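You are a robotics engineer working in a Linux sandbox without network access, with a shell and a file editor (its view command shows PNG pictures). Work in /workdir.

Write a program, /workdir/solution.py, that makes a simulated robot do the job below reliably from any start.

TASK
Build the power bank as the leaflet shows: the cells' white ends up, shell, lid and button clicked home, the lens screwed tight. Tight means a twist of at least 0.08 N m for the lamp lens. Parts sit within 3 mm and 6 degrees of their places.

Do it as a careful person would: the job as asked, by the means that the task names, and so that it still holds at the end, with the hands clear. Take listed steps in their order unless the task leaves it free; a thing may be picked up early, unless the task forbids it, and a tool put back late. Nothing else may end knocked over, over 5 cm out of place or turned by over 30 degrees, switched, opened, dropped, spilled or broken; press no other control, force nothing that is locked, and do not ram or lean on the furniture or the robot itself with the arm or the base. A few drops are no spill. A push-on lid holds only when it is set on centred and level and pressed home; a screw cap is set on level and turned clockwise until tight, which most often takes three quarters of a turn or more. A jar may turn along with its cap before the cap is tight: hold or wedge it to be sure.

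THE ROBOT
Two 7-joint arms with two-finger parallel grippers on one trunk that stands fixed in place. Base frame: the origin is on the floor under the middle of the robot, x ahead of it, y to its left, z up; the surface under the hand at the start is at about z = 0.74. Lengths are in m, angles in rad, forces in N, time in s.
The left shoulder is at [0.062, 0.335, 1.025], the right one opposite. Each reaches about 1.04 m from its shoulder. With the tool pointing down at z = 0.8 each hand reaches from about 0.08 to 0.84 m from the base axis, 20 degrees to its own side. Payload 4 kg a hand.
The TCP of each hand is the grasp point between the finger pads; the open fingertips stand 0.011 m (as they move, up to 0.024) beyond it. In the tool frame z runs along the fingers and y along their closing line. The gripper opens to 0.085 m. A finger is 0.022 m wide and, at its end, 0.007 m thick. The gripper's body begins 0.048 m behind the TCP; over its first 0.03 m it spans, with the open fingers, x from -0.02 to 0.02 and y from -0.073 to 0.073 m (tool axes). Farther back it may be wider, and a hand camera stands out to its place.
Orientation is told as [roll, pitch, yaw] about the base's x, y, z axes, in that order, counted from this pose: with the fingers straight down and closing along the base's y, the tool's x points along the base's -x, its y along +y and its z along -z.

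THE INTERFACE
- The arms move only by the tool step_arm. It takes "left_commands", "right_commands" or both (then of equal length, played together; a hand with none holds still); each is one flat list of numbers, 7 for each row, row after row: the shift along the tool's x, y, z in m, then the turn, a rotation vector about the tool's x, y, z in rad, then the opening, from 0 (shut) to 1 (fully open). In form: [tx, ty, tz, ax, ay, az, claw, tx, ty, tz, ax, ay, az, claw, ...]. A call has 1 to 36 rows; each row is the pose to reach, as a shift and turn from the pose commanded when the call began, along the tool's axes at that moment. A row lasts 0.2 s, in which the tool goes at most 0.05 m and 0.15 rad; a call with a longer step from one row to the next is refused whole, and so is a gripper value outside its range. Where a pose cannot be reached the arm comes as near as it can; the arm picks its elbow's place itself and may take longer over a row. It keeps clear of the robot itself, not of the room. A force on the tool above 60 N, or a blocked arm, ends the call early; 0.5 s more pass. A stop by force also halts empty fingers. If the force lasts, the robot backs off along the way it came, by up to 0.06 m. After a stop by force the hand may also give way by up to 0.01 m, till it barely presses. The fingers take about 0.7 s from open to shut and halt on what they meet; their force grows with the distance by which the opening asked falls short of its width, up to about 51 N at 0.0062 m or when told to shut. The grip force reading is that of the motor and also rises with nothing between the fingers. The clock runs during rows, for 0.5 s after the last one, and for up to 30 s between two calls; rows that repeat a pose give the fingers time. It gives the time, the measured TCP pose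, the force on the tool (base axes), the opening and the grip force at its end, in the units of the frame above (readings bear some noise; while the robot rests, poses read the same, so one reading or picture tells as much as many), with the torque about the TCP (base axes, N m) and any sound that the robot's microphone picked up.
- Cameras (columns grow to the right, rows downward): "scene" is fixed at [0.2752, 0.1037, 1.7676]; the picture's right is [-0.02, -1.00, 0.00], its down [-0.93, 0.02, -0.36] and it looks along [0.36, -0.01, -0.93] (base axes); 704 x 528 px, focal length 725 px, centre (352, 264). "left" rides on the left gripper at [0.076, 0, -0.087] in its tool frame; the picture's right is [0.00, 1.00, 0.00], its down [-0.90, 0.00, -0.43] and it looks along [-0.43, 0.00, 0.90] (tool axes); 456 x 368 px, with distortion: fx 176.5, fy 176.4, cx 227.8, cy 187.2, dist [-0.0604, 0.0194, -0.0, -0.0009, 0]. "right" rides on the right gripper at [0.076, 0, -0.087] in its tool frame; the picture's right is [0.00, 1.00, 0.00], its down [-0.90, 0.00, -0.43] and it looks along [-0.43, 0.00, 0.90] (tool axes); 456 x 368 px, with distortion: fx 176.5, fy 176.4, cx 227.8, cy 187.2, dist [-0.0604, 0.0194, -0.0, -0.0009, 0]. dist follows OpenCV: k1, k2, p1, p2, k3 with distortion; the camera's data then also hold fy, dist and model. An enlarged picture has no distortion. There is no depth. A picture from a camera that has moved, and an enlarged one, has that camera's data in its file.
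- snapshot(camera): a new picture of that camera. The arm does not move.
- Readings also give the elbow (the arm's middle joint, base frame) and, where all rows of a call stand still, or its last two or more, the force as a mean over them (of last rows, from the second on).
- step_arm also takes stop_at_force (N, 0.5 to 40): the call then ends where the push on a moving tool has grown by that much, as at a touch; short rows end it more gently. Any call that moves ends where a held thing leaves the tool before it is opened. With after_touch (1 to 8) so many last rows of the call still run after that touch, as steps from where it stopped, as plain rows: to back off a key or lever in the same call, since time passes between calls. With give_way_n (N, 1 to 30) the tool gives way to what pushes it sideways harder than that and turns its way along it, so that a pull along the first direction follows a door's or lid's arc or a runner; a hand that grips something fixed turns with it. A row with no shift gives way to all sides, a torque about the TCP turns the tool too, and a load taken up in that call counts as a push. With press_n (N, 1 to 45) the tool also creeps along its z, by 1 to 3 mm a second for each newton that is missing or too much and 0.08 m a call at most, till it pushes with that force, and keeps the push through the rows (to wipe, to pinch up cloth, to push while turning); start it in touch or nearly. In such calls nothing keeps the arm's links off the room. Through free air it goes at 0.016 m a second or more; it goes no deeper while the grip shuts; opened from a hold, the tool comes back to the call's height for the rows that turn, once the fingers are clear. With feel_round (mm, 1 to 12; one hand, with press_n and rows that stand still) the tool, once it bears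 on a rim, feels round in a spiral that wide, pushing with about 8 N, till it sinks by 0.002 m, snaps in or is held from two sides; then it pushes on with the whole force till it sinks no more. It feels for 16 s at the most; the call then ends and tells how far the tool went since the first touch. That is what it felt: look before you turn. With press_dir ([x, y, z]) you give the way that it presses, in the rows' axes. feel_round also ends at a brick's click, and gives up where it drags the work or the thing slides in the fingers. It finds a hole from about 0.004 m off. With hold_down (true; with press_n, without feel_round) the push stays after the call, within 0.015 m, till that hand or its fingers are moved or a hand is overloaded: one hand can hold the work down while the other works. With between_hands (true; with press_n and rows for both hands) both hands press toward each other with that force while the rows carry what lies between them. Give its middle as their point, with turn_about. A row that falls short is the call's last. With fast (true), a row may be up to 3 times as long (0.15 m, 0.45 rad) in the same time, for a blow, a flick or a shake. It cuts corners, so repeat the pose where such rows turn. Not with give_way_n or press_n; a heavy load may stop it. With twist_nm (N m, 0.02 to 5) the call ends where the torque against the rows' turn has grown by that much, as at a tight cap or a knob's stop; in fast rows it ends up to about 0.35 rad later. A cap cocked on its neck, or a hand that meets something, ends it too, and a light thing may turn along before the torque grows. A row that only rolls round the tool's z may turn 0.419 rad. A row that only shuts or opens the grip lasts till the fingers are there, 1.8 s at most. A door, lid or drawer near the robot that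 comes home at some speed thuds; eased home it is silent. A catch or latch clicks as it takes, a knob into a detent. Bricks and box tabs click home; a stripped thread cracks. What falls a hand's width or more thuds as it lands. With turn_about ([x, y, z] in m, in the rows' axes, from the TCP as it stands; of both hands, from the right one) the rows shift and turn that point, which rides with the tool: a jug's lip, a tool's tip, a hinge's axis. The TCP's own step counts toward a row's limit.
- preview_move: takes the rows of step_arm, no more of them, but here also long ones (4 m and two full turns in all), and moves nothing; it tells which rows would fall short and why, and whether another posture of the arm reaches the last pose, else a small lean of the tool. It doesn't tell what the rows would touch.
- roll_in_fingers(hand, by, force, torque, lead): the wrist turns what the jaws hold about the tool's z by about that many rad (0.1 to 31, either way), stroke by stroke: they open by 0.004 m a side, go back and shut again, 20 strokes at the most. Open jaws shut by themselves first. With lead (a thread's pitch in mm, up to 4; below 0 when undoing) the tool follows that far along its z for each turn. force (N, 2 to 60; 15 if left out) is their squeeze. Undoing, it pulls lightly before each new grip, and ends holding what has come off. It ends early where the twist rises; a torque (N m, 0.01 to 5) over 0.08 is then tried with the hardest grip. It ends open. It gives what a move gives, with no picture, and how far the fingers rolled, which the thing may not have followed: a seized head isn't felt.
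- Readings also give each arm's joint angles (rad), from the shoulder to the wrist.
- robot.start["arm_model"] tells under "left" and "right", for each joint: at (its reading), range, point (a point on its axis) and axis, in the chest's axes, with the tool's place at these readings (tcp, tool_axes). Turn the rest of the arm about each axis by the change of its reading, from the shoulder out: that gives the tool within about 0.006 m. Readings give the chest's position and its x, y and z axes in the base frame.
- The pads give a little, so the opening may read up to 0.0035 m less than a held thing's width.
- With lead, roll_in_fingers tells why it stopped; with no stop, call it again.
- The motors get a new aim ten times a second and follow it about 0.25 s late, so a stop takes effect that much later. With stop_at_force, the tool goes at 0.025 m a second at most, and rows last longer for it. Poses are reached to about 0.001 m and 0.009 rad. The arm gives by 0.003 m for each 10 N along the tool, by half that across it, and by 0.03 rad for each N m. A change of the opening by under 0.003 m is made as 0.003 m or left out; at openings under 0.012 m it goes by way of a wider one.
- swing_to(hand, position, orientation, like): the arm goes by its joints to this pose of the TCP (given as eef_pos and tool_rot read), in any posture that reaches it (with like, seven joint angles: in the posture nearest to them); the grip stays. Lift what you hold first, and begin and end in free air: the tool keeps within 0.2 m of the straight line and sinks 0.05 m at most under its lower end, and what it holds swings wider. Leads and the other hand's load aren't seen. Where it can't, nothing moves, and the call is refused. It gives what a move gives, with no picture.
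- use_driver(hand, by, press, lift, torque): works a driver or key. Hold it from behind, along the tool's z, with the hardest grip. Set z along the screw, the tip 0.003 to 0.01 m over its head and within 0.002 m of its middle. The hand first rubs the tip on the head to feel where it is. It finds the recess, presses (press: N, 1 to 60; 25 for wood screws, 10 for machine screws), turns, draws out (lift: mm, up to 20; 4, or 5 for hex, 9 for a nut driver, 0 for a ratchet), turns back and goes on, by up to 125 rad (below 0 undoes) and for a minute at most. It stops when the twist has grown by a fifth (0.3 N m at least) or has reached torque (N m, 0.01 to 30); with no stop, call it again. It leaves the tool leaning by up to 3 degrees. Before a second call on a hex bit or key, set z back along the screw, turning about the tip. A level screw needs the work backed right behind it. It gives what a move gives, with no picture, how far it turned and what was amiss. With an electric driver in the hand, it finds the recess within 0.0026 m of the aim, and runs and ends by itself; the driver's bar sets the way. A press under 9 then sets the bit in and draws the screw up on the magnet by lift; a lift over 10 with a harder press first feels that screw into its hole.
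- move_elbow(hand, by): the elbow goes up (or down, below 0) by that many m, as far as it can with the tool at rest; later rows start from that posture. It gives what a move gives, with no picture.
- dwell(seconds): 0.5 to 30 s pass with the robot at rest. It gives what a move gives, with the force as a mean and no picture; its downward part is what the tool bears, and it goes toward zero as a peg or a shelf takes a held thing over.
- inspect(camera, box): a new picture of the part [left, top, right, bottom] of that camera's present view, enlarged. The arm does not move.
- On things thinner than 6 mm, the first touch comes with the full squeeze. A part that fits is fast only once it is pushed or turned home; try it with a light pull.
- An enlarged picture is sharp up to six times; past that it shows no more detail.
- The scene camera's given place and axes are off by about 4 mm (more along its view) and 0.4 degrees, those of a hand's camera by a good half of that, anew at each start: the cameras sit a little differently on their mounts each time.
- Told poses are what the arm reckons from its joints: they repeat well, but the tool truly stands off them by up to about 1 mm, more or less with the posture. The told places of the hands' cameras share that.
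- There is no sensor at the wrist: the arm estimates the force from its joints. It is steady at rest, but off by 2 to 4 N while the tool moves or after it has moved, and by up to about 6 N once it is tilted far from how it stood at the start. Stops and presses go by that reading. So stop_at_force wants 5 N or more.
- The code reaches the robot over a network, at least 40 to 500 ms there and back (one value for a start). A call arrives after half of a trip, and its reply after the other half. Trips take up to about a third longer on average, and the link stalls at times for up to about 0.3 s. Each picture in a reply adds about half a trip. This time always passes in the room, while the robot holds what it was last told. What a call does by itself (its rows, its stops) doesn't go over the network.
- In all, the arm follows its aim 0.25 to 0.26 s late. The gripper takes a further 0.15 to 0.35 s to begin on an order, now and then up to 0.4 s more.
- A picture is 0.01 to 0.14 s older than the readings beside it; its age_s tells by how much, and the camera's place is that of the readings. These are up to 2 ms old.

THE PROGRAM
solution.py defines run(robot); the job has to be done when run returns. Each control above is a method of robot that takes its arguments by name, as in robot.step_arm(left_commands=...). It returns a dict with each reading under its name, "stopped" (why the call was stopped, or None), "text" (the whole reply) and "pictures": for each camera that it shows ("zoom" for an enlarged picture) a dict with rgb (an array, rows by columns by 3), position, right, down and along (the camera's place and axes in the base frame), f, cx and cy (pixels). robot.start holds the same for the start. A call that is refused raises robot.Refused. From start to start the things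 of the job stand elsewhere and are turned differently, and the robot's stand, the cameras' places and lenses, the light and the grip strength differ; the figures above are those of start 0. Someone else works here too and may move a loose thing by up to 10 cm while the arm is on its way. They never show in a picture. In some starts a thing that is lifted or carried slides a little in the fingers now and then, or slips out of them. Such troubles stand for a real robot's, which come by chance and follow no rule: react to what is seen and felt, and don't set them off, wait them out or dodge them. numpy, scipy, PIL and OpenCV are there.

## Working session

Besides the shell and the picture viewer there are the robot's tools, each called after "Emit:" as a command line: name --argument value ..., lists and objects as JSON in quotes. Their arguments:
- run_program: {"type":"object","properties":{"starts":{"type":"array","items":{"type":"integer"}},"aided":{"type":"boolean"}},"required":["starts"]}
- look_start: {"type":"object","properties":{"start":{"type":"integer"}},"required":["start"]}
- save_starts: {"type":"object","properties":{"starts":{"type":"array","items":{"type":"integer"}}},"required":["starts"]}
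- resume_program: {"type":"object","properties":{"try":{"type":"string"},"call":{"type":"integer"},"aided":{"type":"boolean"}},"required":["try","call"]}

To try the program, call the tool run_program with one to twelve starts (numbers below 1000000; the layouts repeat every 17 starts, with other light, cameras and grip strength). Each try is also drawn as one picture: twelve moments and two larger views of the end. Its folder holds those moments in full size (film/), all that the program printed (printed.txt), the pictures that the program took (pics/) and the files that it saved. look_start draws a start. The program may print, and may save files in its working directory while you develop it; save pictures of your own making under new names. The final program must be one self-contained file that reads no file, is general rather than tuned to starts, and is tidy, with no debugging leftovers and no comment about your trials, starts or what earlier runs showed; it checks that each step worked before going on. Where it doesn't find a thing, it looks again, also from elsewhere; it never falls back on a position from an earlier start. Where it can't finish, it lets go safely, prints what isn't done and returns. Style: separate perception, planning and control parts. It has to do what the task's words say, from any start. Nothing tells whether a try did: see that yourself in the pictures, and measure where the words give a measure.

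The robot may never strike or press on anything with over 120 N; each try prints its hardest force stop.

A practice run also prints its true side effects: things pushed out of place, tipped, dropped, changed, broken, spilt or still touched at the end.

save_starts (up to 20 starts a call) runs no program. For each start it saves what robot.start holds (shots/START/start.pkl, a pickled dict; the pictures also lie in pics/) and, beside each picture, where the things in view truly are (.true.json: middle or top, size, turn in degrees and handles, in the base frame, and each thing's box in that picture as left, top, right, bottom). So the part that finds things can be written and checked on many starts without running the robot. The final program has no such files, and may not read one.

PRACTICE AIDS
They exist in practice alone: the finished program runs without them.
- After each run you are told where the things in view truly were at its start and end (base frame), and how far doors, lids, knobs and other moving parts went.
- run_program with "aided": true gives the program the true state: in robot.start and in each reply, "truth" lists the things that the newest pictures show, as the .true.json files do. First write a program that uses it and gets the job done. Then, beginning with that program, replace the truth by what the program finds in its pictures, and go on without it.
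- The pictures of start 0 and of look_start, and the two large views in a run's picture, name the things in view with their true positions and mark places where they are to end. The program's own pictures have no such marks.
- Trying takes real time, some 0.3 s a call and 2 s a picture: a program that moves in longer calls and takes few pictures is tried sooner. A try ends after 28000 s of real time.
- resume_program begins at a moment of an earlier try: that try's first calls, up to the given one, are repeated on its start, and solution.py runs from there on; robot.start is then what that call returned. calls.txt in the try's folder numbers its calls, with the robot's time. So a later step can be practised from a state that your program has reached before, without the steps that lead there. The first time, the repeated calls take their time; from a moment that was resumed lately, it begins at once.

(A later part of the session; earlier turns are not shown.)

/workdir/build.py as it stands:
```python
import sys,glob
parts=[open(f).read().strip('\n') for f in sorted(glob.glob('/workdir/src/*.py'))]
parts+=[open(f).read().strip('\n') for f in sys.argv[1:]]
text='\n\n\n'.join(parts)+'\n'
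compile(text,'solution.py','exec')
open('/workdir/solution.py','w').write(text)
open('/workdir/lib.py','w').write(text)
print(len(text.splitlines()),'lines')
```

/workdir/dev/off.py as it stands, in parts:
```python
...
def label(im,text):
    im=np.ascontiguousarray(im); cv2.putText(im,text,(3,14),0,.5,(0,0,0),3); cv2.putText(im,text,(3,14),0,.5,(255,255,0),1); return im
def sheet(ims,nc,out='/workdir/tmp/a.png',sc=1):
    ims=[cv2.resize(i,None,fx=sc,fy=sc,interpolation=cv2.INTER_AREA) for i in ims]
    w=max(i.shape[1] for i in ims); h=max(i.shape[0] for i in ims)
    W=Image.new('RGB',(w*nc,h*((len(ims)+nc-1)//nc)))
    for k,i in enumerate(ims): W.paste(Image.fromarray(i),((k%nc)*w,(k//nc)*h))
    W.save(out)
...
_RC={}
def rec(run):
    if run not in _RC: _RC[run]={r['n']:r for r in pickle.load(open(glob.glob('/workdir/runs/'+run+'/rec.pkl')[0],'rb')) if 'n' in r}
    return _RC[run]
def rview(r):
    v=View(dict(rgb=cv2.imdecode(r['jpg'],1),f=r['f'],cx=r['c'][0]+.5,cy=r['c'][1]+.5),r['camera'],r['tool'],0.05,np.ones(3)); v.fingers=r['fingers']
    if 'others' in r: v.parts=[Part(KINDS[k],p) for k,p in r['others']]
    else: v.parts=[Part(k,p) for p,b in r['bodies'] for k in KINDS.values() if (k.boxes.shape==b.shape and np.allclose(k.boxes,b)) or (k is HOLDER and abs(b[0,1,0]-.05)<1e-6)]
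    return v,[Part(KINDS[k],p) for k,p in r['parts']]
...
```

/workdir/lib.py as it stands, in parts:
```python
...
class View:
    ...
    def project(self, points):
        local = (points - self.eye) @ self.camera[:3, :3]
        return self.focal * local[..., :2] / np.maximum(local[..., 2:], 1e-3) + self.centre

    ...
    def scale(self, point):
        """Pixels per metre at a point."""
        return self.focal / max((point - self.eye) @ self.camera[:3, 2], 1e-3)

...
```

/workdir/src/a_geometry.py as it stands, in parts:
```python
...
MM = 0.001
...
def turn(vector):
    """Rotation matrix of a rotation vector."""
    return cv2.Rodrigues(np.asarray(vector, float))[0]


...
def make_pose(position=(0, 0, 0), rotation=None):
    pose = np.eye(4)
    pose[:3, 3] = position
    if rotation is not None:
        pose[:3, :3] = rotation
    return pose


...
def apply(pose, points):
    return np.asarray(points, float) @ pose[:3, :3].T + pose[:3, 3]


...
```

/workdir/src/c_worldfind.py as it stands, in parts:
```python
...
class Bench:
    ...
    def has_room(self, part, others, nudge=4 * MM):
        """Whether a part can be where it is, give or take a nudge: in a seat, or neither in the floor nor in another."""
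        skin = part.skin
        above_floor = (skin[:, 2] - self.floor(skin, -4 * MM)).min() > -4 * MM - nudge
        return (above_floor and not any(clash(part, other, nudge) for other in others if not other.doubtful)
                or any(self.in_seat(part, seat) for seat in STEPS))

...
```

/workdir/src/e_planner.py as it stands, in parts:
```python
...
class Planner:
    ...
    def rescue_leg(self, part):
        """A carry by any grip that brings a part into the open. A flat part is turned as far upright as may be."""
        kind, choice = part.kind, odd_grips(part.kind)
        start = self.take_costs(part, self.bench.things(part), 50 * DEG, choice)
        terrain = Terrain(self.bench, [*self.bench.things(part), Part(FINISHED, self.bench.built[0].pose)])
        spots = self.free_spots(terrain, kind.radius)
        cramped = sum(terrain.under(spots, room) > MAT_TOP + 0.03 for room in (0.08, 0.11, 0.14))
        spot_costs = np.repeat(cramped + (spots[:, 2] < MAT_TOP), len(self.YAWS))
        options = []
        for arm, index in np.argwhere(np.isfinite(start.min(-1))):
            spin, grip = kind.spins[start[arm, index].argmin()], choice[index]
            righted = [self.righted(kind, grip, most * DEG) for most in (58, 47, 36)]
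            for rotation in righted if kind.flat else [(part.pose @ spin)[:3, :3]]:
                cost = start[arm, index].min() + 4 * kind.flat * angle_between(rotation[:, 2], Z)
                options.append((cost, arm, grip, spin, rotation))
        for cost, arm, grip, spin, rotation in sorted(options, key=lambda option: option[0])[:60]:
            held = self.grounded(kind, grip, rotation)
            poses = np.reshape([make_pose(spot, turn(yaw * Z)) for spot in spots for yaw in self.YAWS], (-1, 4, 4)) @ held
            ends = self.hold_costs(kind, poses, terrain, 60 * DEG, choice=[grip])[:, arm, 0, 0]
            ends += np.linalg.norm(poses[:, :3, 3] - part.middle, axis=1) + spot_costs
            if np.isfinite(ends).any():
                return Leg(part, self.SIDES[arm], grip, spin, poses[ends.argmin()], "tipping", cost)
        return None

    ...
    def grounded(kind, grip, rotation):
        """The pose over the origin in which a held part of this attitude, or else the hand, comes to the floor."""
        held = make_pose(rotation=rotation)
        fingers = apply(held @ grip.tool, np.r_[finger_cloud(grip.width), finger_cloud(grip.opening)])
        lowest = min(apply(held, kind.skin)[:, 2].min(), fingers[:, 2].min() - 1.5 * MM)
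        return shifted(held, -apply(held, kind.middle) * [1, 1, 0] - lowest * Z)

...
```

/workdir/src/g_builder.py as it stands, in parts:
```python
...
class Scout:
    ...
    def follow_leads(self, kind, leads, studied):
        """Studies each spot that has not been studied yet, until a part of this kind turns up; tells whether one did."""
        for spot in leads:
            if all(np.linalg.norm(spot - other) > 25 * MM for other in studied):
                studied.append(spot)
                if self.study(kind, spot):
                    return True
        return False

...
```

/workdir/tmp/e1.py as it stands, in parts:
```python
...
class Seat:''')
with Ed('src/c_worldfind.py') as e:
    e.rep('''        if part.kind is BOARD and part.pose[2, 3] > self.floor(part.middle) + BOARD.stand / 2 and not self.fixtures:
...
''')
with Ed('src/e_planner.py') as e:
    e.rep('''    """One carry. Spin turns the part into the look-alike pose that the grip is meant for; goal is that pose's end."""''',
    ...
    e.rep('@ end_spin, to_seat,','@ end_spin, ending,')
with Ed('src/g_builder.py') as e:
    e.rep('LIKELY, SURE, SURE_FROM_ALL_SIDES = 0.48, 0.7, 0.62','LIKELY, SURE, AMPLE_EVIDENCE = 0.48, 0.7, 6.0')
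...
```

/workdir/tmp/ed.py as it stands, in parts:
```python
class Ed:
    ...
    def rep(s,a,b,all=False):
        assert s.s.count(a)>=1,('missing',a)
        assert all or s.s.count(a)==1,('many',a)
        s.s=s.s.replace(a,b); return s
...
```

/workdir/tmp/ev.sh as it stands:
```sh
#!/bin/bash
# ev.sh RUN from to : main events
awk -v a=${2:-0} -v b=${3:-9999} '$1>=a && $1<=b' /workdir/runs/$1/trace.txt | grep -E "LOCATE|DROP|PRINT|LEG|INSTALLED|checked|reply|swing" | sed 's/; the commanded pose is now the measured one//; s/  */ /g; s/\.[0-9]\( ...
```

```bash
cd /workdir/tmp && python3 - <<'E'
from ed import Ed
with Ed('src/c_worldfind.py') as e:
    e.rep('in a seat, or neither in the floor nor in another."""','in a seat, or clear of the floor and of others."""')
with Ed('src/e_planner.py') as e:
    e.rep('''        spot_costs = np.repeat(''','''        places = np.reshape([make_pose(spot, turn(yaw * Z)) for spot in spots for yaw in self.YAWS], (-1, 4, 4))
        place_costs = np.repeat(''')
    e.rep('''            held = self.grounded(kind, grip, rotation)
            poses = np.reshape([make_pose(spot, turn(yaw * Z)) for spot in spots for yaw in self.YAWS], (-1, 4, 4)) @ held
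''','''            poses = places @ self.grounded(kind, grip, rotation)
''')
    e.rep('+ spot_costs','+ place_costs')
with Ed('src/g_builder.py') as e:
    e.rep('"""Studies each spot that has not been studied yet, until a part of this kind turns up; tells whether one did."""','"""Studies each spot not studied yet, until a part of this kind turns up; tells whether one did."""')
E
cd .. && python3 build.py && (timeout 500 python3 dev/t_mc.py 1 6 lid,lens,cell 2>&1 | tail -12); sed -n 1,12p dev/t_mc.py | cut -c1-160; python3 build.py dev/trace.py
```

```text
2126 lines
Traceback (most recent call last):
  File "/workdir/dev/t_mc.py", line 25, in <module>
    k=KINDS[name]; step=max(i for i,s in enumerate(STEPS) if s.kind is k); t0=time.time(); print(name,len(odd_grips(k)),'grips %.1fs'%(time.time()-t0)); C=Counter()
      ~~~~~^^^^^^
KeyError: 'lid,lens,cell'
# Monte Carlo: is there a leg for a part dropped anywhere near the build or leaflet?  t_mc.py seed n kinds
import sys; sys.path.insert(0,'/workdir/dev')
from off import *
rng=np.random.default_rng(int(sys.argv[1])); N=int(sys.argv[2])
def scene(layout,step):
    s=pickle.load(open('/workdir/shots/%d/start.pkl'%layout,'rb')); import json
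    T=sum((json.load(open(f))['things'] for f in glob.glob('/workdir/shots/%d/pics/*.true.json'%layout)),[])
    h=[t for t in T if 'holder' in t['name']][0]['centre']; mat=make_pose([h[0]+.015,h[1],MAT_TOP],turn(-90*DEG*Z)); b=Bench(mat)
    b.built.append(Part(HOLDER,make_pose([h[0],h[1],MAT_TOP],mat[:3,:3])))
    for seat in STEPS[:step]: b.built.append(Part(seat.kind,seat.on(b.built_in(seat.base).pose)))
    chest=make_pose(s["chest position"],np.transpose(s["chest axes"]))
    return b,Planner(b,{sd:Kinematics(s['arm_model'][sd],chest) for sd in Planner.SIDES})
2212 lines
```

```bash
cd /workdir && python3 build.py && (timeout 500 python3 dev/t_mc.py 1 8 lid lens cell 2>&1 | tail -12 | cut -c1-200); python3 build.py dev/trace.py
```

```text
2126 lines
lid 1050 grips 0.8s
  [(('build', 'standing'), 1), (('build', 'tipping'), 2), (('leaflet', 'seating'), 1), (('leaflet', 'standing'), 3), (('leaflet', 'tipping'), 1)] 7s
lens 144 grips 0.0s
  [(('build', 'tipping'), 5), (('leaflet', 'standing'), 2), (('leaflet', 'tipping'), 1)] 7s
cell 456 grips 0.2s
  [(('build', 'seating'), 3), (('build', 'standing'), 2), (('leaflet', 'standing'), 2), (('leaflet', 'tipping'), 1)] 20s
2212 lines
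```

Emit:
run_program --starts '[70,71,72,73,74,75,76,77,78,79,80,81]' --aided false

```text
start 70: the program ran to its end; ended at 1242 s after 476 calls; force stops 0; side effects: none; picture: runs/026_start70/film.png
truly, at the start (base frame, m): lithium cell middle [0.428, 0.212, 0.749], turned -91.0 degrees; lithium cell middle [0.51, -0.149, 0.778], turned 161.0 degrees; lithium cell middle [0.484, 0.054, 0.778], turned 152.0 degrees; lithium cell middle [0.75, 0.042, 0.778], turned 120.0 degrees; lithium cell middle [0.621, 0.121, 0.778], turned -26.0 degrees; lithium cell middle [0.632, 0.228, 0.778], turned -99.0 degrees; contact cover middle [0.707, -0.049, 0.755], turned -39.0 degrees; charging board middle [0.685, -0.23, 0.759], turned -90.0 degrees; power bank shell middle [0.611, -0.283, 0.774], turned 96.0 degrees; power bank lid middle [0.629, -0.403, 0.756], turned -37.0 degrees; power button middle [0.48, -0.301, 0.753], turned 157.0 degrees; lamp lens middle [0.531, -0.078, 0.755], turned 40.0 degrees; cell holder middle [0.595, -0.07, 0.756], turned -90.0 degrees; green work mat middle [0.61, -0.07, 0.747], turned -90.0 degrees; mini computer middle [0.492, 0.547, 0.774], turned -90.0 degrees; white plug middle [0.377, 0.519, 0.751], turned -90.0 degrees
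truly, at the end (base frame, m): lithium cell middle [0.584, -0.046, 0.783], turned 84.0 degrees; lithium cell middle [0.608, -0.069, 0.783], turned 177.0 degrees; lithium cell middle [0.585, -0.07, 0.783], turned 106.0 degrees; lithium cell middle [0.607, -0.046, 0.783], turned 46.0 degrees; lithium cell middle [0.607, -0.093, 0.783], turned 5.0 degrees; lithium cell middle [0.584, -0.094, 0.783], turned -38.0 degrees; contact cover middle [0.596, -0.07, 0.818], turned 90.0 degrees; charging board middle [0.596, -0.069, 0.825], turned -90.0 degrees; power bank shell middle [0.596, -0.069, 0.795], turned 90.0 degrees; power bank lid middle [0.596, -0.069, 0.838], turned -90.0 degrees; power button middle [0.596, -0.096, 0.844], turned -180.0 degrees; lamp lens middle [0.596, -0.046, 0.852], turned 63.0 degrees; mini computer middle [0.492, 0.547, 0.774], turned -90.0 degrees; white plug middle [0.377, 0.519, 0.751], turned -90.0 degrees; white plug middle [0.377, 0.611, 0.751], turned -90.0 degrees; white lead middle [0.283, 0.565, 0.749]
#270 board: stopped in row 6 (right hand): the held thing left the tool; the commanded pose is now the measured one
calls 476 sim 1242 cpu 208 elbow-wall 0.31

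start 71: the program ran to its end; ended at 898 s after 424 calls; force stops 0; side effects: none; picture: runs/026_start71/film.png
truly, at the start (base frame, m): lithium cell middle [0.463, 0.356, 0.778], turned -162.0 degrees; lithium cell middle [0.53, 0.448, 0.778], turned -130.0 degrees; lithium cell middle [0.532, 0.191, 0.778], turned -20.0 degrees; lithium cell middle [0.706, 0.095, 0.778], turned -45.0 degrees; lithium cell middle [0.667, 0.251, 0.778], turned 96.0 degrees; lithium cell middle [0.706, 0.383, 0.778], turned 11.0 degrees; contact cover middle [0.732, 0.274, 0.755], turned 83.0 degrees; charging board middle [0.685, -0.03, 0.759], turned -90.0 degrees; power bank shell middle [0.565, -0.08, 0.774], turned 135.0 degrees; power bank lid middle [0.719, -0.167, 0.756], turned -166.0 degrees; power button middle [0.45, -0.139, 0.749], turned -113.0 degrees; lamp lens middle [0.606, -0.212, 0.752], turned 45.0 degrees; cell holder middle [0.595, 0.13, 0.756], turned -90.0 degrees; green work mat middle [0.61, 0.13, 0.747], turned -90.0 degrees; power bank leaflet middle [0.884, 0.142, 0.873], turned -89.0 degrees
truly, at the end (base frame, m): lithium cell middle [0.607, 0.106, 0.783], turned 108.0 degrees; lithium cell middle [0.583, 0.106, 0.783], turned -101.0 degrees; lithium cell middle [0.584, 0.154, 0.783], turned -51.0 degrees; lithium cell middle [0.584, 0.13, 0.783], turned -28.0 degrees; lithium cell middle [0.607, 0.129, 0.783], turned 83.0 degrees; lithium cell middle [0.607, 0.154, 0.783], turned -79.0 degrees; contact cover middle [0.596, 0.13, 0.818], turned -90.0 degrees; charging board middle [0.596, 0.129, 0.825], turned -91.0 degrees; power bank shell middle [0.595, 0.13, 0.795], turned -90.0 degrees; power bank lid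 middle [0.595, 0.13, 0.838], turned -90.0 degrees; power button middle [0.595, 0.103, 0.844], turned 0.0 degrees; lamp lens middle [0.595, 0.153, 0.852], turned 41.0 degrees; mini computer middle [0.492, 0.747, 0.774], turned -90.0 degrees; white plug middle [0.377, 0.719, 0.751], turned -90.0 degrees; white lead middle [0.284, 0.765, 0.749]; white plug middle [0.377, 0.811, 0.751], turned -90.0 degrees
calls 424 sim 898 cpu 116 elbow-wall 0.15

start 72: the program ran to its end; ended at 873 s after 419 calls; force stops 0; side effects: none; picture: runs/026_start72/film.png
truly, at the start (base frame, m): lithium cell middle [0.546, -0.153, 0.778], turned 162.0 degrees; lithium cell middle [0.576, 0.231, 0.778], turned 134.0 degrees; lithium cell middle [0.576, 0.016, 0.778], turned -45.0 degrees; lithium cell middle [0.719, -0.105, 0.778], turned 100.0 degrees; lithium cell middle [0.684, 0.09, 0.778], turned 14.0 degrees; lithium cell middle [0.666, 0.266, 0.778], turned 144.0 degrees; contact cover middle [0.753, 0.06, 0.755], turned 167.0 degrees; charging board middle [0.735, -0.18, 0.759], turned -90.0 degrees; power bank shell middle [0.624, -0.134, 0.774], turned -82.0 degrees; power bank lid middle [0.731, -0.346, 0.756], turned -118.0 degrees; power button middle [0.541, -0.367, 0.747], turned -167.0 degrees; lamp lens middle [0.582, -0.317, 0.755], turned 116.0 degrees; cell holder middle [0.645, -0.02, 0.756], turned -90.0 degrees; green work mat middle [0.66, -0.02, 0.747], turned -90.0 degrees; power bank leaflet middle [0.925, -0.006, 0.873], turned -90.0 degrees
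truly, at the end (base frame, m): lithium cell middle [0.658, -0.02, 0.783], turned 178.0 degrees; lithium cell middle [0.657, 0.004, 0.783], turned 59.0 degrees; lithium cell middle [0.634, 0.004, 0.783], turned -61.0 degrees; lithium cell middle [0.634, -0.02, 0.783], turned 83.0 degrees; lithium cell middle [0.657, -0.043, 0.783], turned 57.0 degrees; lithium cell middle [0.635, -0.044, 0.783], turned -171.0 degrees; contact cover middle [0.646, -0.02, 0.818], turned -90.0 degrees; charging board middle [0.646, -0.02, 0.825], turned -90.0 degrees; power bank shell middle [0.646, -0.02, 0.795], turned 90.0 degrees; power bank lid middle [0.646, -0.02, 0.838], turned -90.0 degrees; power button middle [0.646, -0.047, 0.844], turned 180.0 degrees; lamp lens middle [0.646, 0.003, 0.852], turned 148.0 degrees; mini computer middle [0.542, 0.597, 0.774], turned -90.0 degrees; brown work mat middle [0.43, 0.825, 0.747], turned -90.0 degrees
calls 419 sim 873 cpu 81 elbow-wall 0.21

start 73: the program ran to its end; ended at 1147 s after 479 calls; force stops 0; side effects: none; picture: runs/026_start73/film.png
truly, at the start (base frame, m): lithium cell middle [0.502, 0.219, 0.778], turned 95.0 degrees; lithium cell middle [0.428, 0.482, 0.749], turned 83.0 degrees; lithium cell middle [0.47, 0.344, 0.778], turned -174.0 degrees; lithium cell middle [0.752, -0.026, 0.778], turned -47.0 degrees; lithium cell middle [0.632, 0.039, 0.778], turned 99.0 degrees; lithium cell middle [0.716, 0.386, 0.778], turned 79.0 degrees; contact cover middle [0.718, 0.159, 0.755], turned 121.0 degrees; charging board middle [0.685, -0.03, 0.759], turned -90.0 degrees; power bank shell middle [0.565, -0.035, 0.783], turned -94.0 degrees; power bank lid middle [0.74, -0.173, 0.756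], turned -172.0 degrees; power button middle [0.507, -0.106, 0.753], turned 71.0 degrees; lamp lens middle [0.496, 0.076, 0.755], turned 90.0 degrees; cell holder middle [0.595, 0.13, 0.756], turned -90.0 degrees; green work mat middle [0.61, 0.13, 0.747], turned -90.0 degrees
truly, at the end (base frame, m): lithium cell middle [0.607, 0.154, 0.783], turned 21.0 degrees; lithium cell middle [0.584, 0.153, 0.783], turned 33.0 degrees; lithium cell middle [0.584, 0.13, 0.783], turned -174.0 degrees; lithium cell middle [0.584, 0.106, 0.783], turned 27.0 degrees; lithium cell middle [0.607, 0.13, 0.783], turned 107.0 degrees; lithium cell middle [0.607, 0.106, 0.783], turned -76.0 degrees; contact cover middle [0.596, 0.13, 0.818], turned 90.0 degrees; charging board middle [0.596, 0.13, 0.825], turned -90.0 degrees; power bank shell middle [0.595, 0.13, 0.795], turned -90.0 degrees; power bank lid middle [0.595, 0.13, 0.838], turned -90.0 degrees; power button middle [0.595, 0.103, 0.844], turned 90.0 degrees; lamp lens middle [0.596, 0.153, 0.852], turned 90.0 degrees; mini computer middle [0.492, 0.747, 0.774], turned -90.0 degrees; white plug middle [0.377, 0.719, 0.751], turned -90.0 degrees
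#52 cell: the fingers did not get hold of the cell
#117 cell: stopped in row 16 (left hand): the held thing left the tool; the commanded pose is now the measured one
calls 479 sim 1147 cpu 136 elbow-wall 0.15

start 74: the program ran to its end; ended at 1181 s after 479 calls; force stops 0; side effects: none; picture: runs/026_start74/film.png
truly, at the start (base frame, m): lithium cell middle [0.547, -0.056, 0.778], turned 27.0 degrees; lithium cell middle [0.562, 0.448, 0.749], turned 4.0 degrees; lithium cell middle [0.527, 0.248, 0.778], turned 72.0 degrees; lithium cell middle [0.712, 0.001, 0.778], turned 148.0 degrees; lithium cell middle [0.673, 0.237, 0.778], turned 149.0 degrees; lithium cell middle [0.626, 0.349, 0.778], turned -25.0 degrees; contact cover middle [0.753, 0.27, 0.755], turned 99.0 degrees; charging board middle [0.735, -0.08, 0.759], turned -90.0 degrees; power bank shell middle [0.635, -0.044, 0.774], turned -157.0 degrees; power bank lid middle [0.79, -0.257, 0.755], turned 160.0 degrees; power button middle [0.529, -0.205, 0.753], turned 35.0 degrees; lamp lens middle [0.679, -0.226, 0.755], turned 148.0 degrees; cell holder middle [0.645, 0.08, 0.756], turned -90.0 degrees; green work mat middle [0.66, 0.08, 0.747], turned -90.0 degrees
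truly, at the end (base frame, m): lithium cell middle [0.634, 0.079, 0.783], turned 71.0 degrees; lithium cell middle [0.635, 0.104, 0.783], turned -101.0 degrees; lithium cell middle [0.657, 0.056, 0.783], turned -4.0 degrees; lithium cell middle [0.657, 0.079, 0.783], turned 137.0 degrees; lithium cell middle [0.657, 0.103, 0.783], turned -115.0 degrees; contact cover middle [0.646, 0.08, 0.818], turned 89.0 degrees; charging board middle [0.646, 0.079, 0.825], turned -91.0 degrees; power bank shell middle [0.646, 0.08, 0.795], turned 90.0 degrees; power bank lid middle [0.646, 0.08, 0.838], turned -90.0 degrees; power button middle [0.646, 0.053, 0.844], turned 89.0 degrees; lamp lens middle [0.646, 0.103, 0.852], turned 180.0 degrees; white plug middle [0.427, 0.669, 0.751], turned -90.0 degrees; mini computer middle [0.542, 0.697, 0.774], turned -90.0 degrees
calls 479 sim 1181 cpu 108 elbow-wall 0.19

start 75: the program ran to its end; ended at 1020 s after 481 calls; force stops 0; side effects: none; picture: runs/026_start75/film.png
truly, at the start (base frame, m): lithium cell middle [0.558, 0.18, 0.778], turned -74.0 degrees; lithium cell middle [0.516, 0.259, 0.778], turned 58.0 degrees; lithium cell middle [0.561, 0.07, 0.778], turned 37.0 degrees; lithium cell middle [0.71, 0.027, 0.778], turned 155.0 degrees; lithium cell middle [0.681, 0.145, 0.778], turned -104.0 degrees; lithium cell middle [0.709, 0.219, 0.778], turned 55.0 degrees; contact cover middle [0.784, 0.125, 0.755], turned -94.0 degrees; charging board middle [0.735, -0.18, 0.759], turned -90.0 degrees; power bank shell middle [0.619, -0.126, 0.774], turned 109.0 degrees; power bank lid middle [0.514, -0.178, 0.756], turned 155.0 degrees; power button middle [0.47, -0.326, 0.747], turned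 111.0 degrees; lamp lens middle [0.78, -0.316, 0.755], turned -166.0 degrees; cell holder middle [0.645, -0.02, 0.756], turned -90.0 degrees; green work mat middle [0.66, -0.02, 0.747], turned -90.0 degrees; white plug middle [0.427, 0.569, 0.751], turned -90.0 degrees; mini computer middle [0.542, 0.597, 0.774], turned -90.0 degrees
truly, at the end (base frame, m): lithium cell middle [0.634, -0.019, 0.783], turned -58.0 degrees; lithium cell middle [0.657, 0.004, 0.783], turned 2.0 degrees; lithium cell middle [0.657, -0.043, 0.783], turned 81.0 degrees; lithium cell middle [0.657, -0.019, 0.783], turned -119.0 degrees; lithium cell middle [0.634, -0.043, 0.783], turned 115.0 degrees; contact cover middle [0.646, -0.02, 0.818], turned -90.0 degrees; charging board middle [0.646, -0.02, 0.825], turned -89.0 degrees; power bank shell middle [0.646, -0.019, 0.795], turned 90.0 degrees; power bank lid middle [0.646, -0.019, 0.838], turned -90.0 degrees; power button middle [0.646, -0.046, 0.844], turned 90.0 degrees; lamp lens middle [0.646, 0.004, 0.852], turned -134.0 degrees; white plug middle [0.427, 0.569, 0.751], turned -90.0 degrees; mini computer middle [0.542, 0.597, 0.774], turned -90.0 degrees; white plug middle [0.427, 0.661, 0.751], turned -90.0 degrees; white lead middle [0.334, 0.615, 0.749]; brown work mat middle [0.43, 0.825, 0.747], turned -90.0 degrees
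#69 cell: stopped in row 7 (left hand): the held thing left the tool; the commanded pose is now the measured one
#207 cell: stopped in row 7 (left hand): the held thing left the tool; the commanded pose is now the measured one
#366 lid: stopped in row 7 (right hand): the held thing left the tool; the commanded pose is now the measured one
calls 481 sim 1020 cpu 143 elbow-wall 0.27

start 76: the program ran to its end; ended at 1390 s after 537 calls; force stops 0; side effects: none; picture: runs/026_start76/film.png
truly, at the start (base frame, m): lithium cell middle [0.589, 0.117, 0.778], turned -76.0 degrees; lithium cell middle [0.523, 0.359, 0.778], turned -168.0 degrees; lithium cell middle [0.555, 0.406, 0.778], turned 92.0 degrees; lithium cell middle [0.665, 0.199, 0.778], turned -54.0 degrees; lithium cell middle [0.741, 0.016, 0.778], turned 128.0 degrees; lithium cell middle [0.599, 0.334, 0.778], turned 47.0 degrees; contact cover middle [0.772, 0.179, 0.755], turned 117.0 degrees; charging board middle [0.735, -0.08, 0.759], turned -90.0 degrees; power bank shell middle [0.631, -0.023, 0.774], turned -28.0 degrees; power bank lid middle [0.722, -0.239, 0.756], turned -66.0 degrees; power button middle [0.454, -0.135, 0.747], turned 164.0 degrees; lamp lens middle [0.797, -0.221, 0.755], turned -41.0 degrees; cell holder middle [0.645, 0.08, 0.756], turned -90.0 degrees; green work mat middle [0.66, 0.08, 0.747], turned -90.0 degrees
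truly, at the end (base frame, m): lithium cell middle [0.657, 0.103, 0.783], turned -136.0 degrees; lithium cell middle [0.635, 0.08, 0.783], turned -168.0 degrees; lithium cell middle [0.657, 0.055, 0.783], turned -11.0 degrees; lithium cell middle [0.658, 0.079, 0.783], turned -68.0 degrees; lithium cell middle [0.635, 0.103, 0.783], turned 2.0 degrees; contact cover middle [0.646, 0.079, 0.818], turned 90.0 degrees; charging board middle [0.646, 0.079, 0.825], turned -90.0 degrees; power bank shell middle [0.646, 0.079, 0.795], turned -90.0 degrees; power bank lid middle [0.646, 0.079, 0.838], turned -90.0 degrees; power button middle [0.646, 0.052, 0.844], turned -90.0 degrees; lamp lens middle [0.646, 0.102, 0.852], turned -15.0 degrees; white plug middle [0.427, 0.669, 0.751], turned -90.0 degrees; mini computer middle [0.542, 0.697, 0.774], turned -90.0 degrees; white lead middle [0.334, 0.715, 0.749]; white plug middle [0.427, 0.761, 0.751], turned -90.0 degrees
#413 lens: the fingers did not get hold of the lens
#483 button: the fingers did not get hold of the button
calls 537 sim 1390 cpu 133 elbow-wall 0.19

start 77: the program ran to its end; ended at 957 s after 445 calls; force stops 0; side effects: none; picture: runs/026_start77/film.png
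truly, at the start (base frame, m): lithium cell middle [0.483, 0.202, 0.778], turned -15.0 degrees; lithium cell middle [0.524, 0.38, 0.778], turned 31.0 degrees; lithium cell middle [0.526, 0.131, 0.778], turned -171.0 degrees; lithium cell middle [0.627, 0.23, 0.778], turned 70.0 degrees; lithium cell middle [0.582, 0.218, 0.778], turned -170.0 degrees; lithium cell middle [0.706, 0.345, 0.778], turned 105.0 degrees; contact cover middle [0.677, 0.114, 0.755], turned 86.0 degrees; charging board middle [0.685, -0.08, 0.759], turned -90.0 degrees; power bank shell middle [0.598, -0.061, 0.774], turned 36.0 degrees; power bank lid middle [0.655, -0.229, 0.756], turned 46.0 degrees; power button middle [0.38, -0.132, 0.747], turned 79.0 degrees; lamp lens middle [0.499, -0.099, 0.755], turned 135.0 degrees; cell holder middle [0.595, 0.08, 0.756], turned -90.0 degrees; green work mat middle [0.61, 0.08, 0.747], turned -90.0 degrees; mini computer middle [0.492, 0.697, 0.774], turned -90.0 degrees; power bank leaflet middle [0.878, 0.088, 0.873], turned -91.0 degrees
truly, at the end (base frame, m): lithium cell middle [0.607, 0.055, 0.783], turned -90.0 degrees; lithium cell middle [0.585, 0.056, 0.783], turned 76.0 degrees; lithium cell middle [0.584, 0.103, 0.783], turned 163.0 degrees; lithium cell middle [0.584, 0.08, 0.783], turned 83.0 degrees; lithium cell middle [0.607, 0.08, 0.783], turned 176.0 degrees; lithium cell middle [0.607, 0.104, 0.783], turned 15.0 degrees; contact cover middle [0.596, 0.08, 0.818], turned 90.0 degrees; charging board middle [0.595, 0.079, 0.825], turned -90.0 degrees; power bank shell middle [0.596, 0.08, 0.795], turned -90.0 degrees; power bank lid middle [0.596, 0.08, 0.838], turned -90.0 degrees; power button middle [0.595, 0.053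, 0.844], turned 90.0 degrees; lamp lens middle [0.596, 0.103, 0.852], turned 151.0 degrees; mini computer middle [0.492, 0.697, 0.774], turned -90.0 degrees; white plug middle [0.377, 0.669, 0.751], turned -90.0 degrees; white lead middle [0.283, 0.715, 0.749]
#189 cell: the fingers did not get hold of the cell
#351 lid: stopped in row 5 (right hand): the held thing left the tool; the commanded pose is now the measured one
calls 445 sim 957 cpu 148 elbow-wall 0.19

start 78: the program ran to its end; ended at 837 s after 398 calls; force stops 0; side effects: none; picture: runs/026_start78/film.png
truly, at the start (base frame, m): lithium cell middle [0.523, 0.015, 0.778], turned -88.0 degrees; lithium cell middle [0.5, 0.085, 0.778], turned -101.0 degrees; lithium cell middle [0.451, 0.196, 0.772], turned 30.0 degrees; lithium cell middle [0.704, -0.054, 0.778], turned 8.0 degrees; lithium cell middle [0.636, 0.098, 0.778], turned 3.0 degrees; lithium cell middle [0.562, 0.392, 0.749], turned -180.0 degrees; contact cover middle [0.694, 0.126, 0.755], turned 93.0 degrees; charging board middle [0.685, -0.13, 0.759], turned -90.0 degrees; power bank shell middle [0.598, -0.139, 0.774], turned -15.0 degrees; power bank lid middle [0.525, -0.057, 0.756], turned 179.0 degrees; power button middle [0.515, -0.267, 0.753], turned -95.0 degrees; lamp lens middle [0.5, -0.145, 0.755], turned -67.0 degrees; cell holder middle [0.595, 0.03, 0.756], turned -90.0 degrees; green work mat middle [0.61, 0.03, 0.747], turned -90.0 degrees
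truly, at the end (base frame, m): lithium cell middle [0.606, 0.007, 0.783], turned -149.0 degrees; lithium cell middle [0.584, 0.031, 0.783], turned -73.0 degrees; lithium cell middle [0.607, 0.031, 0.783], turned 26.0 degrees; lithium cell middle [0.583, 0.007, 0.783], turned 35.0 degrees; lithium cell middle [0.606, 0.055, 0.783], turned -58.0 degrees; lithium cell middle [0.583, 0.054, 0.783], turned -168.0 degrees; contact cover middle [0.595, 0.031, 0.818], turned 90.0 degrees; charging board middle [0.595, 0.031, 0.825], turned -90.0 degrees; power bank shell middle [0.595, 0.031, 0.795], turned 90.0 degrees; power bank lid middle [0.595, 0.031, 0.838], turned -90.0 degrees; power button middle [0.595, 0.004, 0.844], turned -90.0 degrees; lamp lens middle [0.595, 0.054, 0.852], turned -50.0 degrees; mini computer middle [0.492, 0.647, 0.774], turned -90.0 degrees; white plug middle [0.377, 0.619, 0.751], turned -90.0 degrees; white plug middle [0.377, 0.711, 0.751], turned -90.0 degrees; white lead middle [0.283, 0.665, 0.749]
calls 398 sim 837 cpu 117 elbow-wall 0.23

start 79: the program ran to its end; ended at 1293 s after 547 calls; force stops 0; side effects: none; picture: runs/026_start79/film.png
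truly, at the start (base frame, m): lithium cell middle [0.472, -0.074, 0.749], turned -90.0 degrees; lithium cell middle [0.581, 0.109, 0.778], turned -83.0 degrees; lithium cell middle [0.553, 0.354, 0.778], turned 31.0 degrees; lithium cell middle [0.633, 0.147, 0.778], turned -73.0 degrees; lithium cell middle [0.748, 0.154, 0.778], turned -2.0 degrees; lithium cell middle [0.617, 0.302, 0.778], turned 170.0 degrees; contact cover middle [0.743, 0.29, 0.755], turned -68.0 degrees; charging board middle [0.735, -0.08, 0.759], turned -90.0 degrees; power bank shell middle [0.731, 0.034, 0.774], turned 85.0 degrees; power bank lid middle [0.788, -0.252, 0.755], turned 165.0 degrees; power button middle [0.494, -0.25, 0.747], turned 100.0 degrees; lamp lens middle [0.799, -0.18, 0.755], turned 145.0 degrees; cell holder middle [0.645, 0.08, 0.756], turned -90.0 degrees; green work mat middle [0.66, 0.08, 0.747], turned -90.0 degrees
truly, at the end (base frame, m): lithium cell middle [0.634, 0.104, 0.783], turned 47.0 degrees; lithium cell middle [0.657, 0.08, 0.783], turned -83.0 degrees; lithium cell middle [0.634, 0.057, 0.783], turned 76.0 degrees; lithium cell middle [0.634, 0.08, 0.783], turned -58.0 degrees; lithium cell middle [0.657, 0.056, 0.783], turned -48.0 degrees; lithium cell middle [0.657, 0.104, 0.783], turned 78.0 degrees; contact cover middle [0.646, 0.08, 0.818], turned -90.0 degrees; charging board middle [0.646, 0.08, 0.825], turned -90.0 degrees; power bank shell middle [0.645, 0.08, 0.795], turned -90.0 degrees; power bank lid middle [0.645, 0.08, 0.838], turned -90.0 degrees; power button middle [0.645, 0.053, 0.844], turned -90.0 degrees; lamp lens middle [0.645, 0.103, 0.852], turned -153.0 degrees; white plug middle [0.427, 0.669, 0.751],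 turned -90.0 degrees; mini computer middle [0.542, 0.697, 0.774], turned -90.0 degrees; white lead middle [0.333, 0.715, 0.749]
calls 547 sim 1293 cpu 165 elbow-wall 0.19

start 80: the program ran to its end; ended at 1556 s after 648 calls; force stops 0; side effects: none; picture: runs/026_start80/film.png
truly, at the start (base frame, m): lithium cell middle [0.541, -0.002, 0.778], turned -18.0 degrees; lithium cell middle [0.541, 0.282, 0.778], turned -13.0 degrees; lithium cell middle [0.554, 0.063, 0.778], turned 146.0 degrees; lithium cell middle [0.747, 0.134, 0.778], turned -54.0 degrees; lithium cell middle [0.8, -0.013, 0.778], turned -123.0 degrees; lithium cell middle [0.624, 0.351, 0.778], turned 83.0 degrees; contact cover middle [0.706, 0.265, 0.755], turned -65.0 degrees; charging board middle [0.735, -0.08, 0.759], turned -90.0 degrees; power bank shell middle [0.616, -0.044, 0.774], turned 36.0 degrees; power bank lid middle [0.764, -0.251, 0.756], turned -84.0 degrees; power button middle [0.483, -0.128, 0.747], turned 59.0 degrees; lamp lens middle [0.498, -0.07, 0.752], turned -42.0 degrees; cell holder middle [0.645, 0.08, 0.756], turned -90.0 degrees; green work mat middle [0.66, 0.08, 0.747], turned -90.0 degrees
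truly, at the end (base frame, m): lithium cell middle [0.635, 0.079, 0.783], turned 11.0 degrees; lithium cell middle [0.657, 0.055, 0.783], turned -103.0 degrees; lithium cell middle [0.657, 0.079, 0.783], turned 143.0 degrees; lithium cell middle [0.658, 0.104, 0.783], turned -99.0 degrees; lithium cell middle [0.634, 0.055, 0.783], turned 127.0 degrees; contact cover middle [0.646, 0.08, 0.818], turned -90.0 degrees; charging board middle [0.646, 0.079, 0.825], turned -90.0 degrees; power bank shell middle [0.646, 0.08, 0.795], turned 90.0 degrees; power bank lid middle [0.646, 0.08, 0.838], turned -90.0 degrees; power button middle [0.646, 0.053, 0.844], turned 90.0 degrees; lamp lens middle [0.646, 0.103, 0.852], turned -47.0 degrees; white plug middle [0.427, 0.669, 0.751], turned -90.0 degrees; mini computer middle [0.542, 0.697, 0.774], turned -90.0 degrees
#165 cell: the fingers did not get hold of the cell
#269 board: the fingers did not get hold of the board
#354 shell: stopped in row 7 (left hand): the held thing left the tool; the commanded pose is now the measured one
#425 shell: the right arm did not get to its goal
#447 shell: stopped in row 4 (right hand): the held thing left the tool; the commanded pose is now the measured one
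#472 shell: the arm fell short of its path
calls 648 sim 1555 cpu 216 elbow-wall 0.19

start 81: the program ran to its end; ended at 1050 s after 418 calls; force stops 0; side effects: none; picture: runs/026_start81/film.png
truly, at the start (base frame, m): lithium cell middle [0.491, 0.112, 0.778], turned -79.0 degrees; lithium cell middle [0.487, 0.338, 0.778], turned -4.0 degrees; lithium cell middle [0.499, 0.282, 0.778], turned -32.0 degrees; lithium cell middle [0.739, -0.026, 0.778], turned -148.0 degrees; lithium cell middle [0.68, 0.131, 0.778], turned 11.0 degrees; lithium cell middle [0.646, 0.361, 0.778], turned -17.0 degrees; contact cover middle [0.629, 0.228, 0.755], turned 167.0 degrees; charging board middle [0.685, -0.08, 0.759], turned -90.0 degrees; power bank shell middle [0.565, -0.085, 0.783], turned -94.0 degrees; power bank lid middle [0.704, -0.23, 0.756], turned -98.0 degrees; power button middle [0.433, -0.196, 0.747], turned 24.0 degrees; lamp lens middle [0.582, -0.239, 0.755], turned 85.0 degrees; cell holder middle [0.595, 0.08, 0.756], turned -90.0 degrees; green work mat middle [0.61, 0.08, 0.747], turned -90.0 degrees
truly, at the end (base frame, m): lithium cell middle [0.606, 0.056, 0.783], turned -140.0 degrees; lithium cell middle [0.584, 0.08, 0.783], turned -4.0 degrees; lithium cell middle [0.607, 0.103, 0.783], turned -108.0 degrees; lithium cell middle [0.584, 0.104, 0.783], turned -147.0 degrees; lithium cell middle [0.606, 0.079, 0.783], turned -4.0 degrees; contact cover middle [0.595, 0.08, 0.818], turned 90.0 degrees; charging board middle [0.596, 0.079, 0.825], turned -90.0 degrees; power bank shell middle [0.595, 0.08, 0.795], turned -90.0 degrees; power bank lid middle [0.595, 0.08, 0.838], turned -90.0 degrees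; power button middle [0.595, 0.053, 0.844], turned -1.0 degrees; lamp lens middle [0.595, 0.103, 0.852], turned 102.0 degrees; mini computer middle [0.492, 0.697, 0.774], turned -90.0 degrees; white plug middle [0.377, 0.669, 0.751], turned -90.0 degrees; white lead middle [0.283, 0.715, 0.749]
#165 cell: stopped in row 5 (right hand): the held thing left the tool; the commanded pose is now the measured one
#346 button: the fingers did not get hold of the button
#371 button: stopped in row 11 (right hand): the held thing left the tool; the commanded pose is now the measured one
calls 418 sim 1050 cpu 137 elbow-wall 0.19
```

```bash
cd /workdir && python3 build.py >/dev/null && cat > tmp/six.py <<'E'
# six.py RUNGLOB : the last picture of the holder before the cover goes on
import sys,os; sys.path.insert(0,'/workdir/dev')
from off import *
import off
ims=[]
for path in sorted(glob.glob('/workdir/runs/'+sys.argv[1])):
    run=os.path.basename(path); off._RC.clear(); R=rec(run)
    rs=[r for r in R.values() if r['tag']=='built' and r['parts'][0][0]=='holder']
    v,ps=rview(rs[-1]); c=v.project(apply(ps[0].pose,[0,0,.06])); S=240; k=S/2/(62*MM*v.scale(ps[0].middle))
    im=cv2.warpAffine(v.rgb.astype(np.uint8),np.array([[k,0,S/2-c[0]*k],[0,k,S/2-c[1]*k]]),(S,S),flags=cv2.INTER_AREA)
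    ims.append(label(im,run))
sheet(ims,min(len(ims),4))
E
python3 tmp/six.py '026_*'; for r in runs/026_*; do echo $r $(grep -c "INSTALLED cell" $r/trace.txt) snaps $(grep -c snap $r/trace.txt) $(grep -h -E "rolled" $r/trace.txt | awk '{print $4}' | tr '\n' ' ') $(grep -c "rose to the torque" $r/trace.txt); done; ls runs/026_start70
```

```text
runs/026_start70 6 snaps 3 12.078 1
runs/026_start71 6 snaps 3 12.078 1
runs/026_start72 6 snaps 3 12.409 1
runs/026_start73 6 snaps 3 12.078 1
runs/026_start74 6 snaps 3 11.903 1
runs/026_start75 6 snaps 3 12.619 1
runs/026_start76 6 snaps 3 11.903 1
runs/026_start77 6 snaps 3 11.903 1
runs/026_start78 6 snaps 3 11.903 1
runs/026_start79 6 snaps 3 11.903 1
runs/026_start80 6 snaps 3 12.584 1
runs/026_start81 6 snaps 3 11.903 1
calls.txt
film
film.png
pics
printed.txt
rec.pkl
solution.py
trace.txt
```

View /workdir/tmp/a.png

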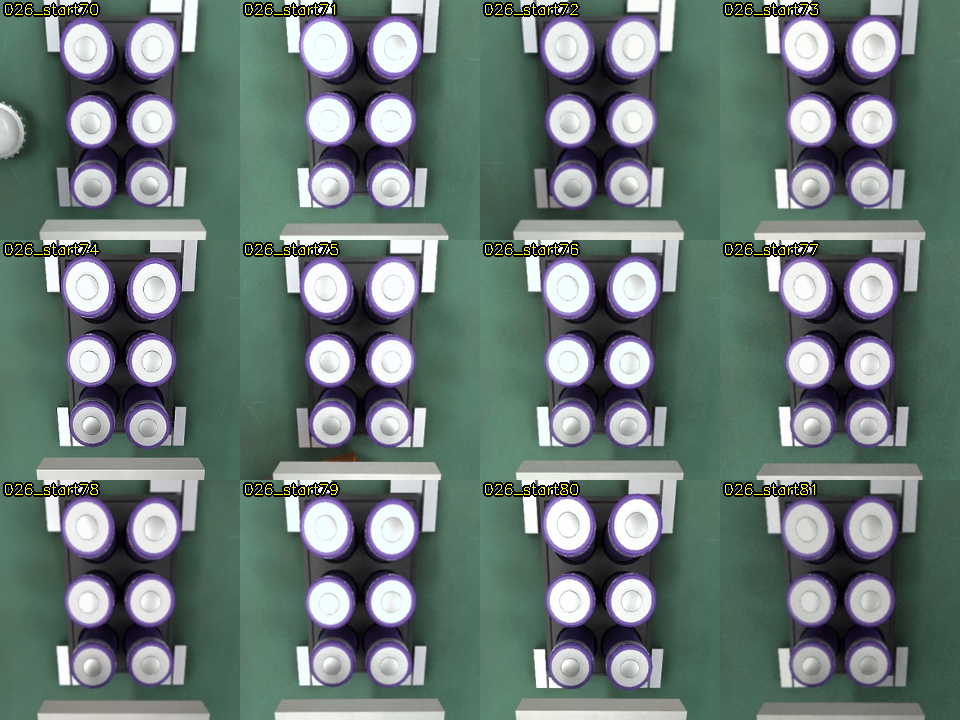

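```bash
cd /workdir && cat tmp/tr.sh; tmp/ev.sh 026_start80 300 520
```

```text
#!/bin/bash
# tr.sh RUN from to  (call numbers)
awk -v a=$2 -v b=$3 '$1>=a && $1<=b' /workdir/runs/$1/trace.txt | grep -v ' sweep <' | sed 's/; the commanded pose is now the measured one//; s/  */ /g' | cut -c1-150
 306 676 INSTALLED board
 306 676 LEG shell [615 -44 774] t90 right w74 0>0 standing [609 -71 774. ] c5 1.2s
 308 692 swing left [-0 0 0. 1 -0. 1 1]
 325 727 LEG shell [609 -71 774. ] t90 left w2 45>45 standing [609 -71 783. ] c2 2.1s
 327 740 swing right [ 0. 0 0. 1 -0. 1 1]
 344 775 LEG shell [609 -71 783. ] t0 left w56 0>0 seating c0 0.3s
 353 796 reply step_arm stopped in row 7 (left hand): the held thing left the tool ['heard: thud']
 354 796 PRINT shell: stopped in row 7 (left hand): the held thing left the tool
 372 834 LOCATE shell <101> <102> <103> shell [621 2 784] t73 s0.97 e139 15s
 372 834 LEG shell [621 2 784] t73 right w74 17>17 tipping [ 609 -131 783] c0 6.8s
 374 863 swing left [-0 0 -0. 1 0. 1 1]
 377 869 checked shell [621 2 784] t73 
 405 923 LOCATE shell <109> <110> <111> shell [ 599 -130 773] t90 s0.98 e136 9s
 405 923 LEG shell [ 599 -130 773] t90 right w2 45>45 standing [609 -71 783. ] c3 2.2s
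 409 946 checked shell [ 599 -130 773] t90 
 425 984 PRINT shell: the right arm did not get to its goal
 427 987 LEG shell [ 599 -130 773] t90 right w2 45>45 standing [609 -71 783. ] c3 2.1s
 429 1002 swing right [ 0 0 -0. 1 0. 1 1]
 438 1020 reply step_arm stopped in row 4 (right hand): the held thing left the tool []
 442 1027 reply step_arm stopped in row 5 (right hand): the force on the tool changed by as much as was asked; the commanded pose now l
 443 1029 reply step_arm stopped in row 5 (right hand): the force on the tool changed by as much as was asked; the commanded pose now l
 444 1031 reply step_arm stopped in row 5 (right hand): the force on the tool changed by as much as was asked; the commanded pose now l
 447 1036 PRINT shell: stopped in row 4 (right hand): the held thing left the tool
 449 1040 LEG shell [ 598 -130 773] t90 right w2 45>45 standing [609 -71 783. ] c3 2.1s
 453 1046 LEG shell [ 593 -126 773] t90 left w2 45>45 standing [609 -71 783. ] c2 1.9s
 455 1056 swing right [-0. 0 0. 1 -0. 1 1]
 472 1097 PRINT shell: the arm fell short of its path
 474 1100 LEG shell [ 594 -127 774] t90 left w2 45>45 standing [609 -71 783. ] c2 1.9s
 492 1137 LEG shell [609 -71 783. ] t0 left w56 0>0 seating c0 0.2s
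 494 1144 swing left [ 0 0 -0. 1 0. 1 1]
 515 1192 reply step_arm ['heard: snap']
 517 1196 INSTALLED shell
 517 1196 LEG lid [ 762 -250 756] t0 right w56 0>0 standing [609 -71 756] c2 1.4s
 519 1203 swing left [-0 0 0. 1 0. 1 1]
```

```bash
cd /workdir && for x in "73 52" "76 413" "76 483" "77 189" "80 165" "80 269" "81 346"; do set -- $x; echo "== $1"; awk -v a=$(($2-8)) -v b=$(($2+22)) '$1>=a && $1<=b' runs/026_start$1/trace.txt | grep -E "identify|feel|LOCATE|PRINT" | sed 's/  */ /g; s/ q \[.*//' | cut -c1-110; done
```

```text
== 73
 47 114 identify <22> cell [632.5 39.1 778.5] t0 s0.98 
 50 120 feel True l left [ 0.1 0.5 -0.4] F [1. 0.7 1.7] w30.0
 52 124 PRINT cell: the fingers did not get hold of the cell
 58 135 identify <25> cell [633. 40.9 778.5] t0 s0.93 
 69 160 LOCATE cell <26> <27> <28> cell [632.5 41.2 779. ] t179 s0.91 e80 5s
== 76
 409 993 identify <105> lens [608.7 -69.3 755.5] t0 s0.97 
 412 1001 feel True l left [ 0.8 -0. -0.2] F [ 0.1 -0.8 1.6] w39.9
 413 1003 PRINT lens: the fingers did not get hold of the lens
 421 1024 identify <108> lens [575.8 21.1 755.5] t0 s0.95 
 431 1048 LOCATE lens <109> <110> <111> lens [575.6 21.2 755.7] t1 s0.92 e95 11s
== 76
 478 1234 identify <119> button [559.8 -69.6 753.7] t0 s1.00 
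 481 1242 feel True l left [ 0.5 0.2 -0.4] F [-0.3 -1.1 0.6] w25.7
 483 1246 PRINT button: the fingers did not get hold of the button
 489 1258 identify <122> button [560.8 -69.4 753.5] t0 s1.00 
 500 1286 LOCATE button <123> <124> <125> button [560.3 -69.7 754.5] t0 s1.00 e100 18s
== 77
 181 369 identify <56> cell [525.2 131.1 778.5] t0 s0.98 
 184 377 identify <57> cell [525.6 130.2 778.5] t0 s0.98 
 187 382 feel True l left [ 0.1 -0. -0.2] F [-0.4 -0.8 0.9] w30.0
 189 385 PRINT cell: the fingers did not get hold of the cell
 195 395 identify <60> cell [525.1 131.2 778.6] t0 s0.98 
 206 416 LOCATE cell <61> <62> <63> cell [525.6 131.3 777.6] t180 s0.95 e80 5s
== 80
 160 330 identify <51> cell [799.7 -13.7 778.5] t0 s0.96 
 163 336 feel True l left [ 0.1 0.3 -0.7] F [0.7 0.8 1.1] w30.0
 165 340 PRINT cell: the fingers did not get hold of the cell
 171 350 identify <54> cell [763.7 409.3 755.2] t90 s0.38 4
 175 358 identify <56> cell [800.2 -14.7 778.4] t0 s0.96 
 178 370 identify <57> cell [800. -14.7 778.5] t0 s0.97 
 181 376 feel True l left [-0.1 0.1 0.2] F [-0.5 0.5 -0.4] w30.4
== 80
 265 567 identify <77> board [559.7 228.2 751.4] t0 s0.86 
 268 574 feel True l left [ 0.3 -0.4 0.3] F [-0.4 1.1 0.5] w28.1
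 269 576 PRINT board: the fingers did not get hold of the board
 276 588 identify <80> board [593. 189.7 751.1] t0 s0.90 
 287 614 LOCATE board <81> <82> <83> board [592.7 189.6 752.2] t1 s0.89 e159 26s
== 81
 342 840 identify <92> button [ 432.6 -194.7 747.3] t0 s1.00 
 345 847 feel True r left [ 0.4 -0.3 0.9] F [-1.2 -1.4 -1.3] w26.4
 346 850 PRINT button: the fingers did not get hold of the button
 352 861 identify <95> button [ 435.1 -199.2 747.5] t0 s1.00 
 362 882 LOCATE button <96> <97> <98> button [ 435.7 -199.8 745.8] t0 s0.92 e100 17s
 368 914 feel True r left [-0.3 0.4 -0.4] F [ 0.6 -1.2 -0.3] w26.0
```

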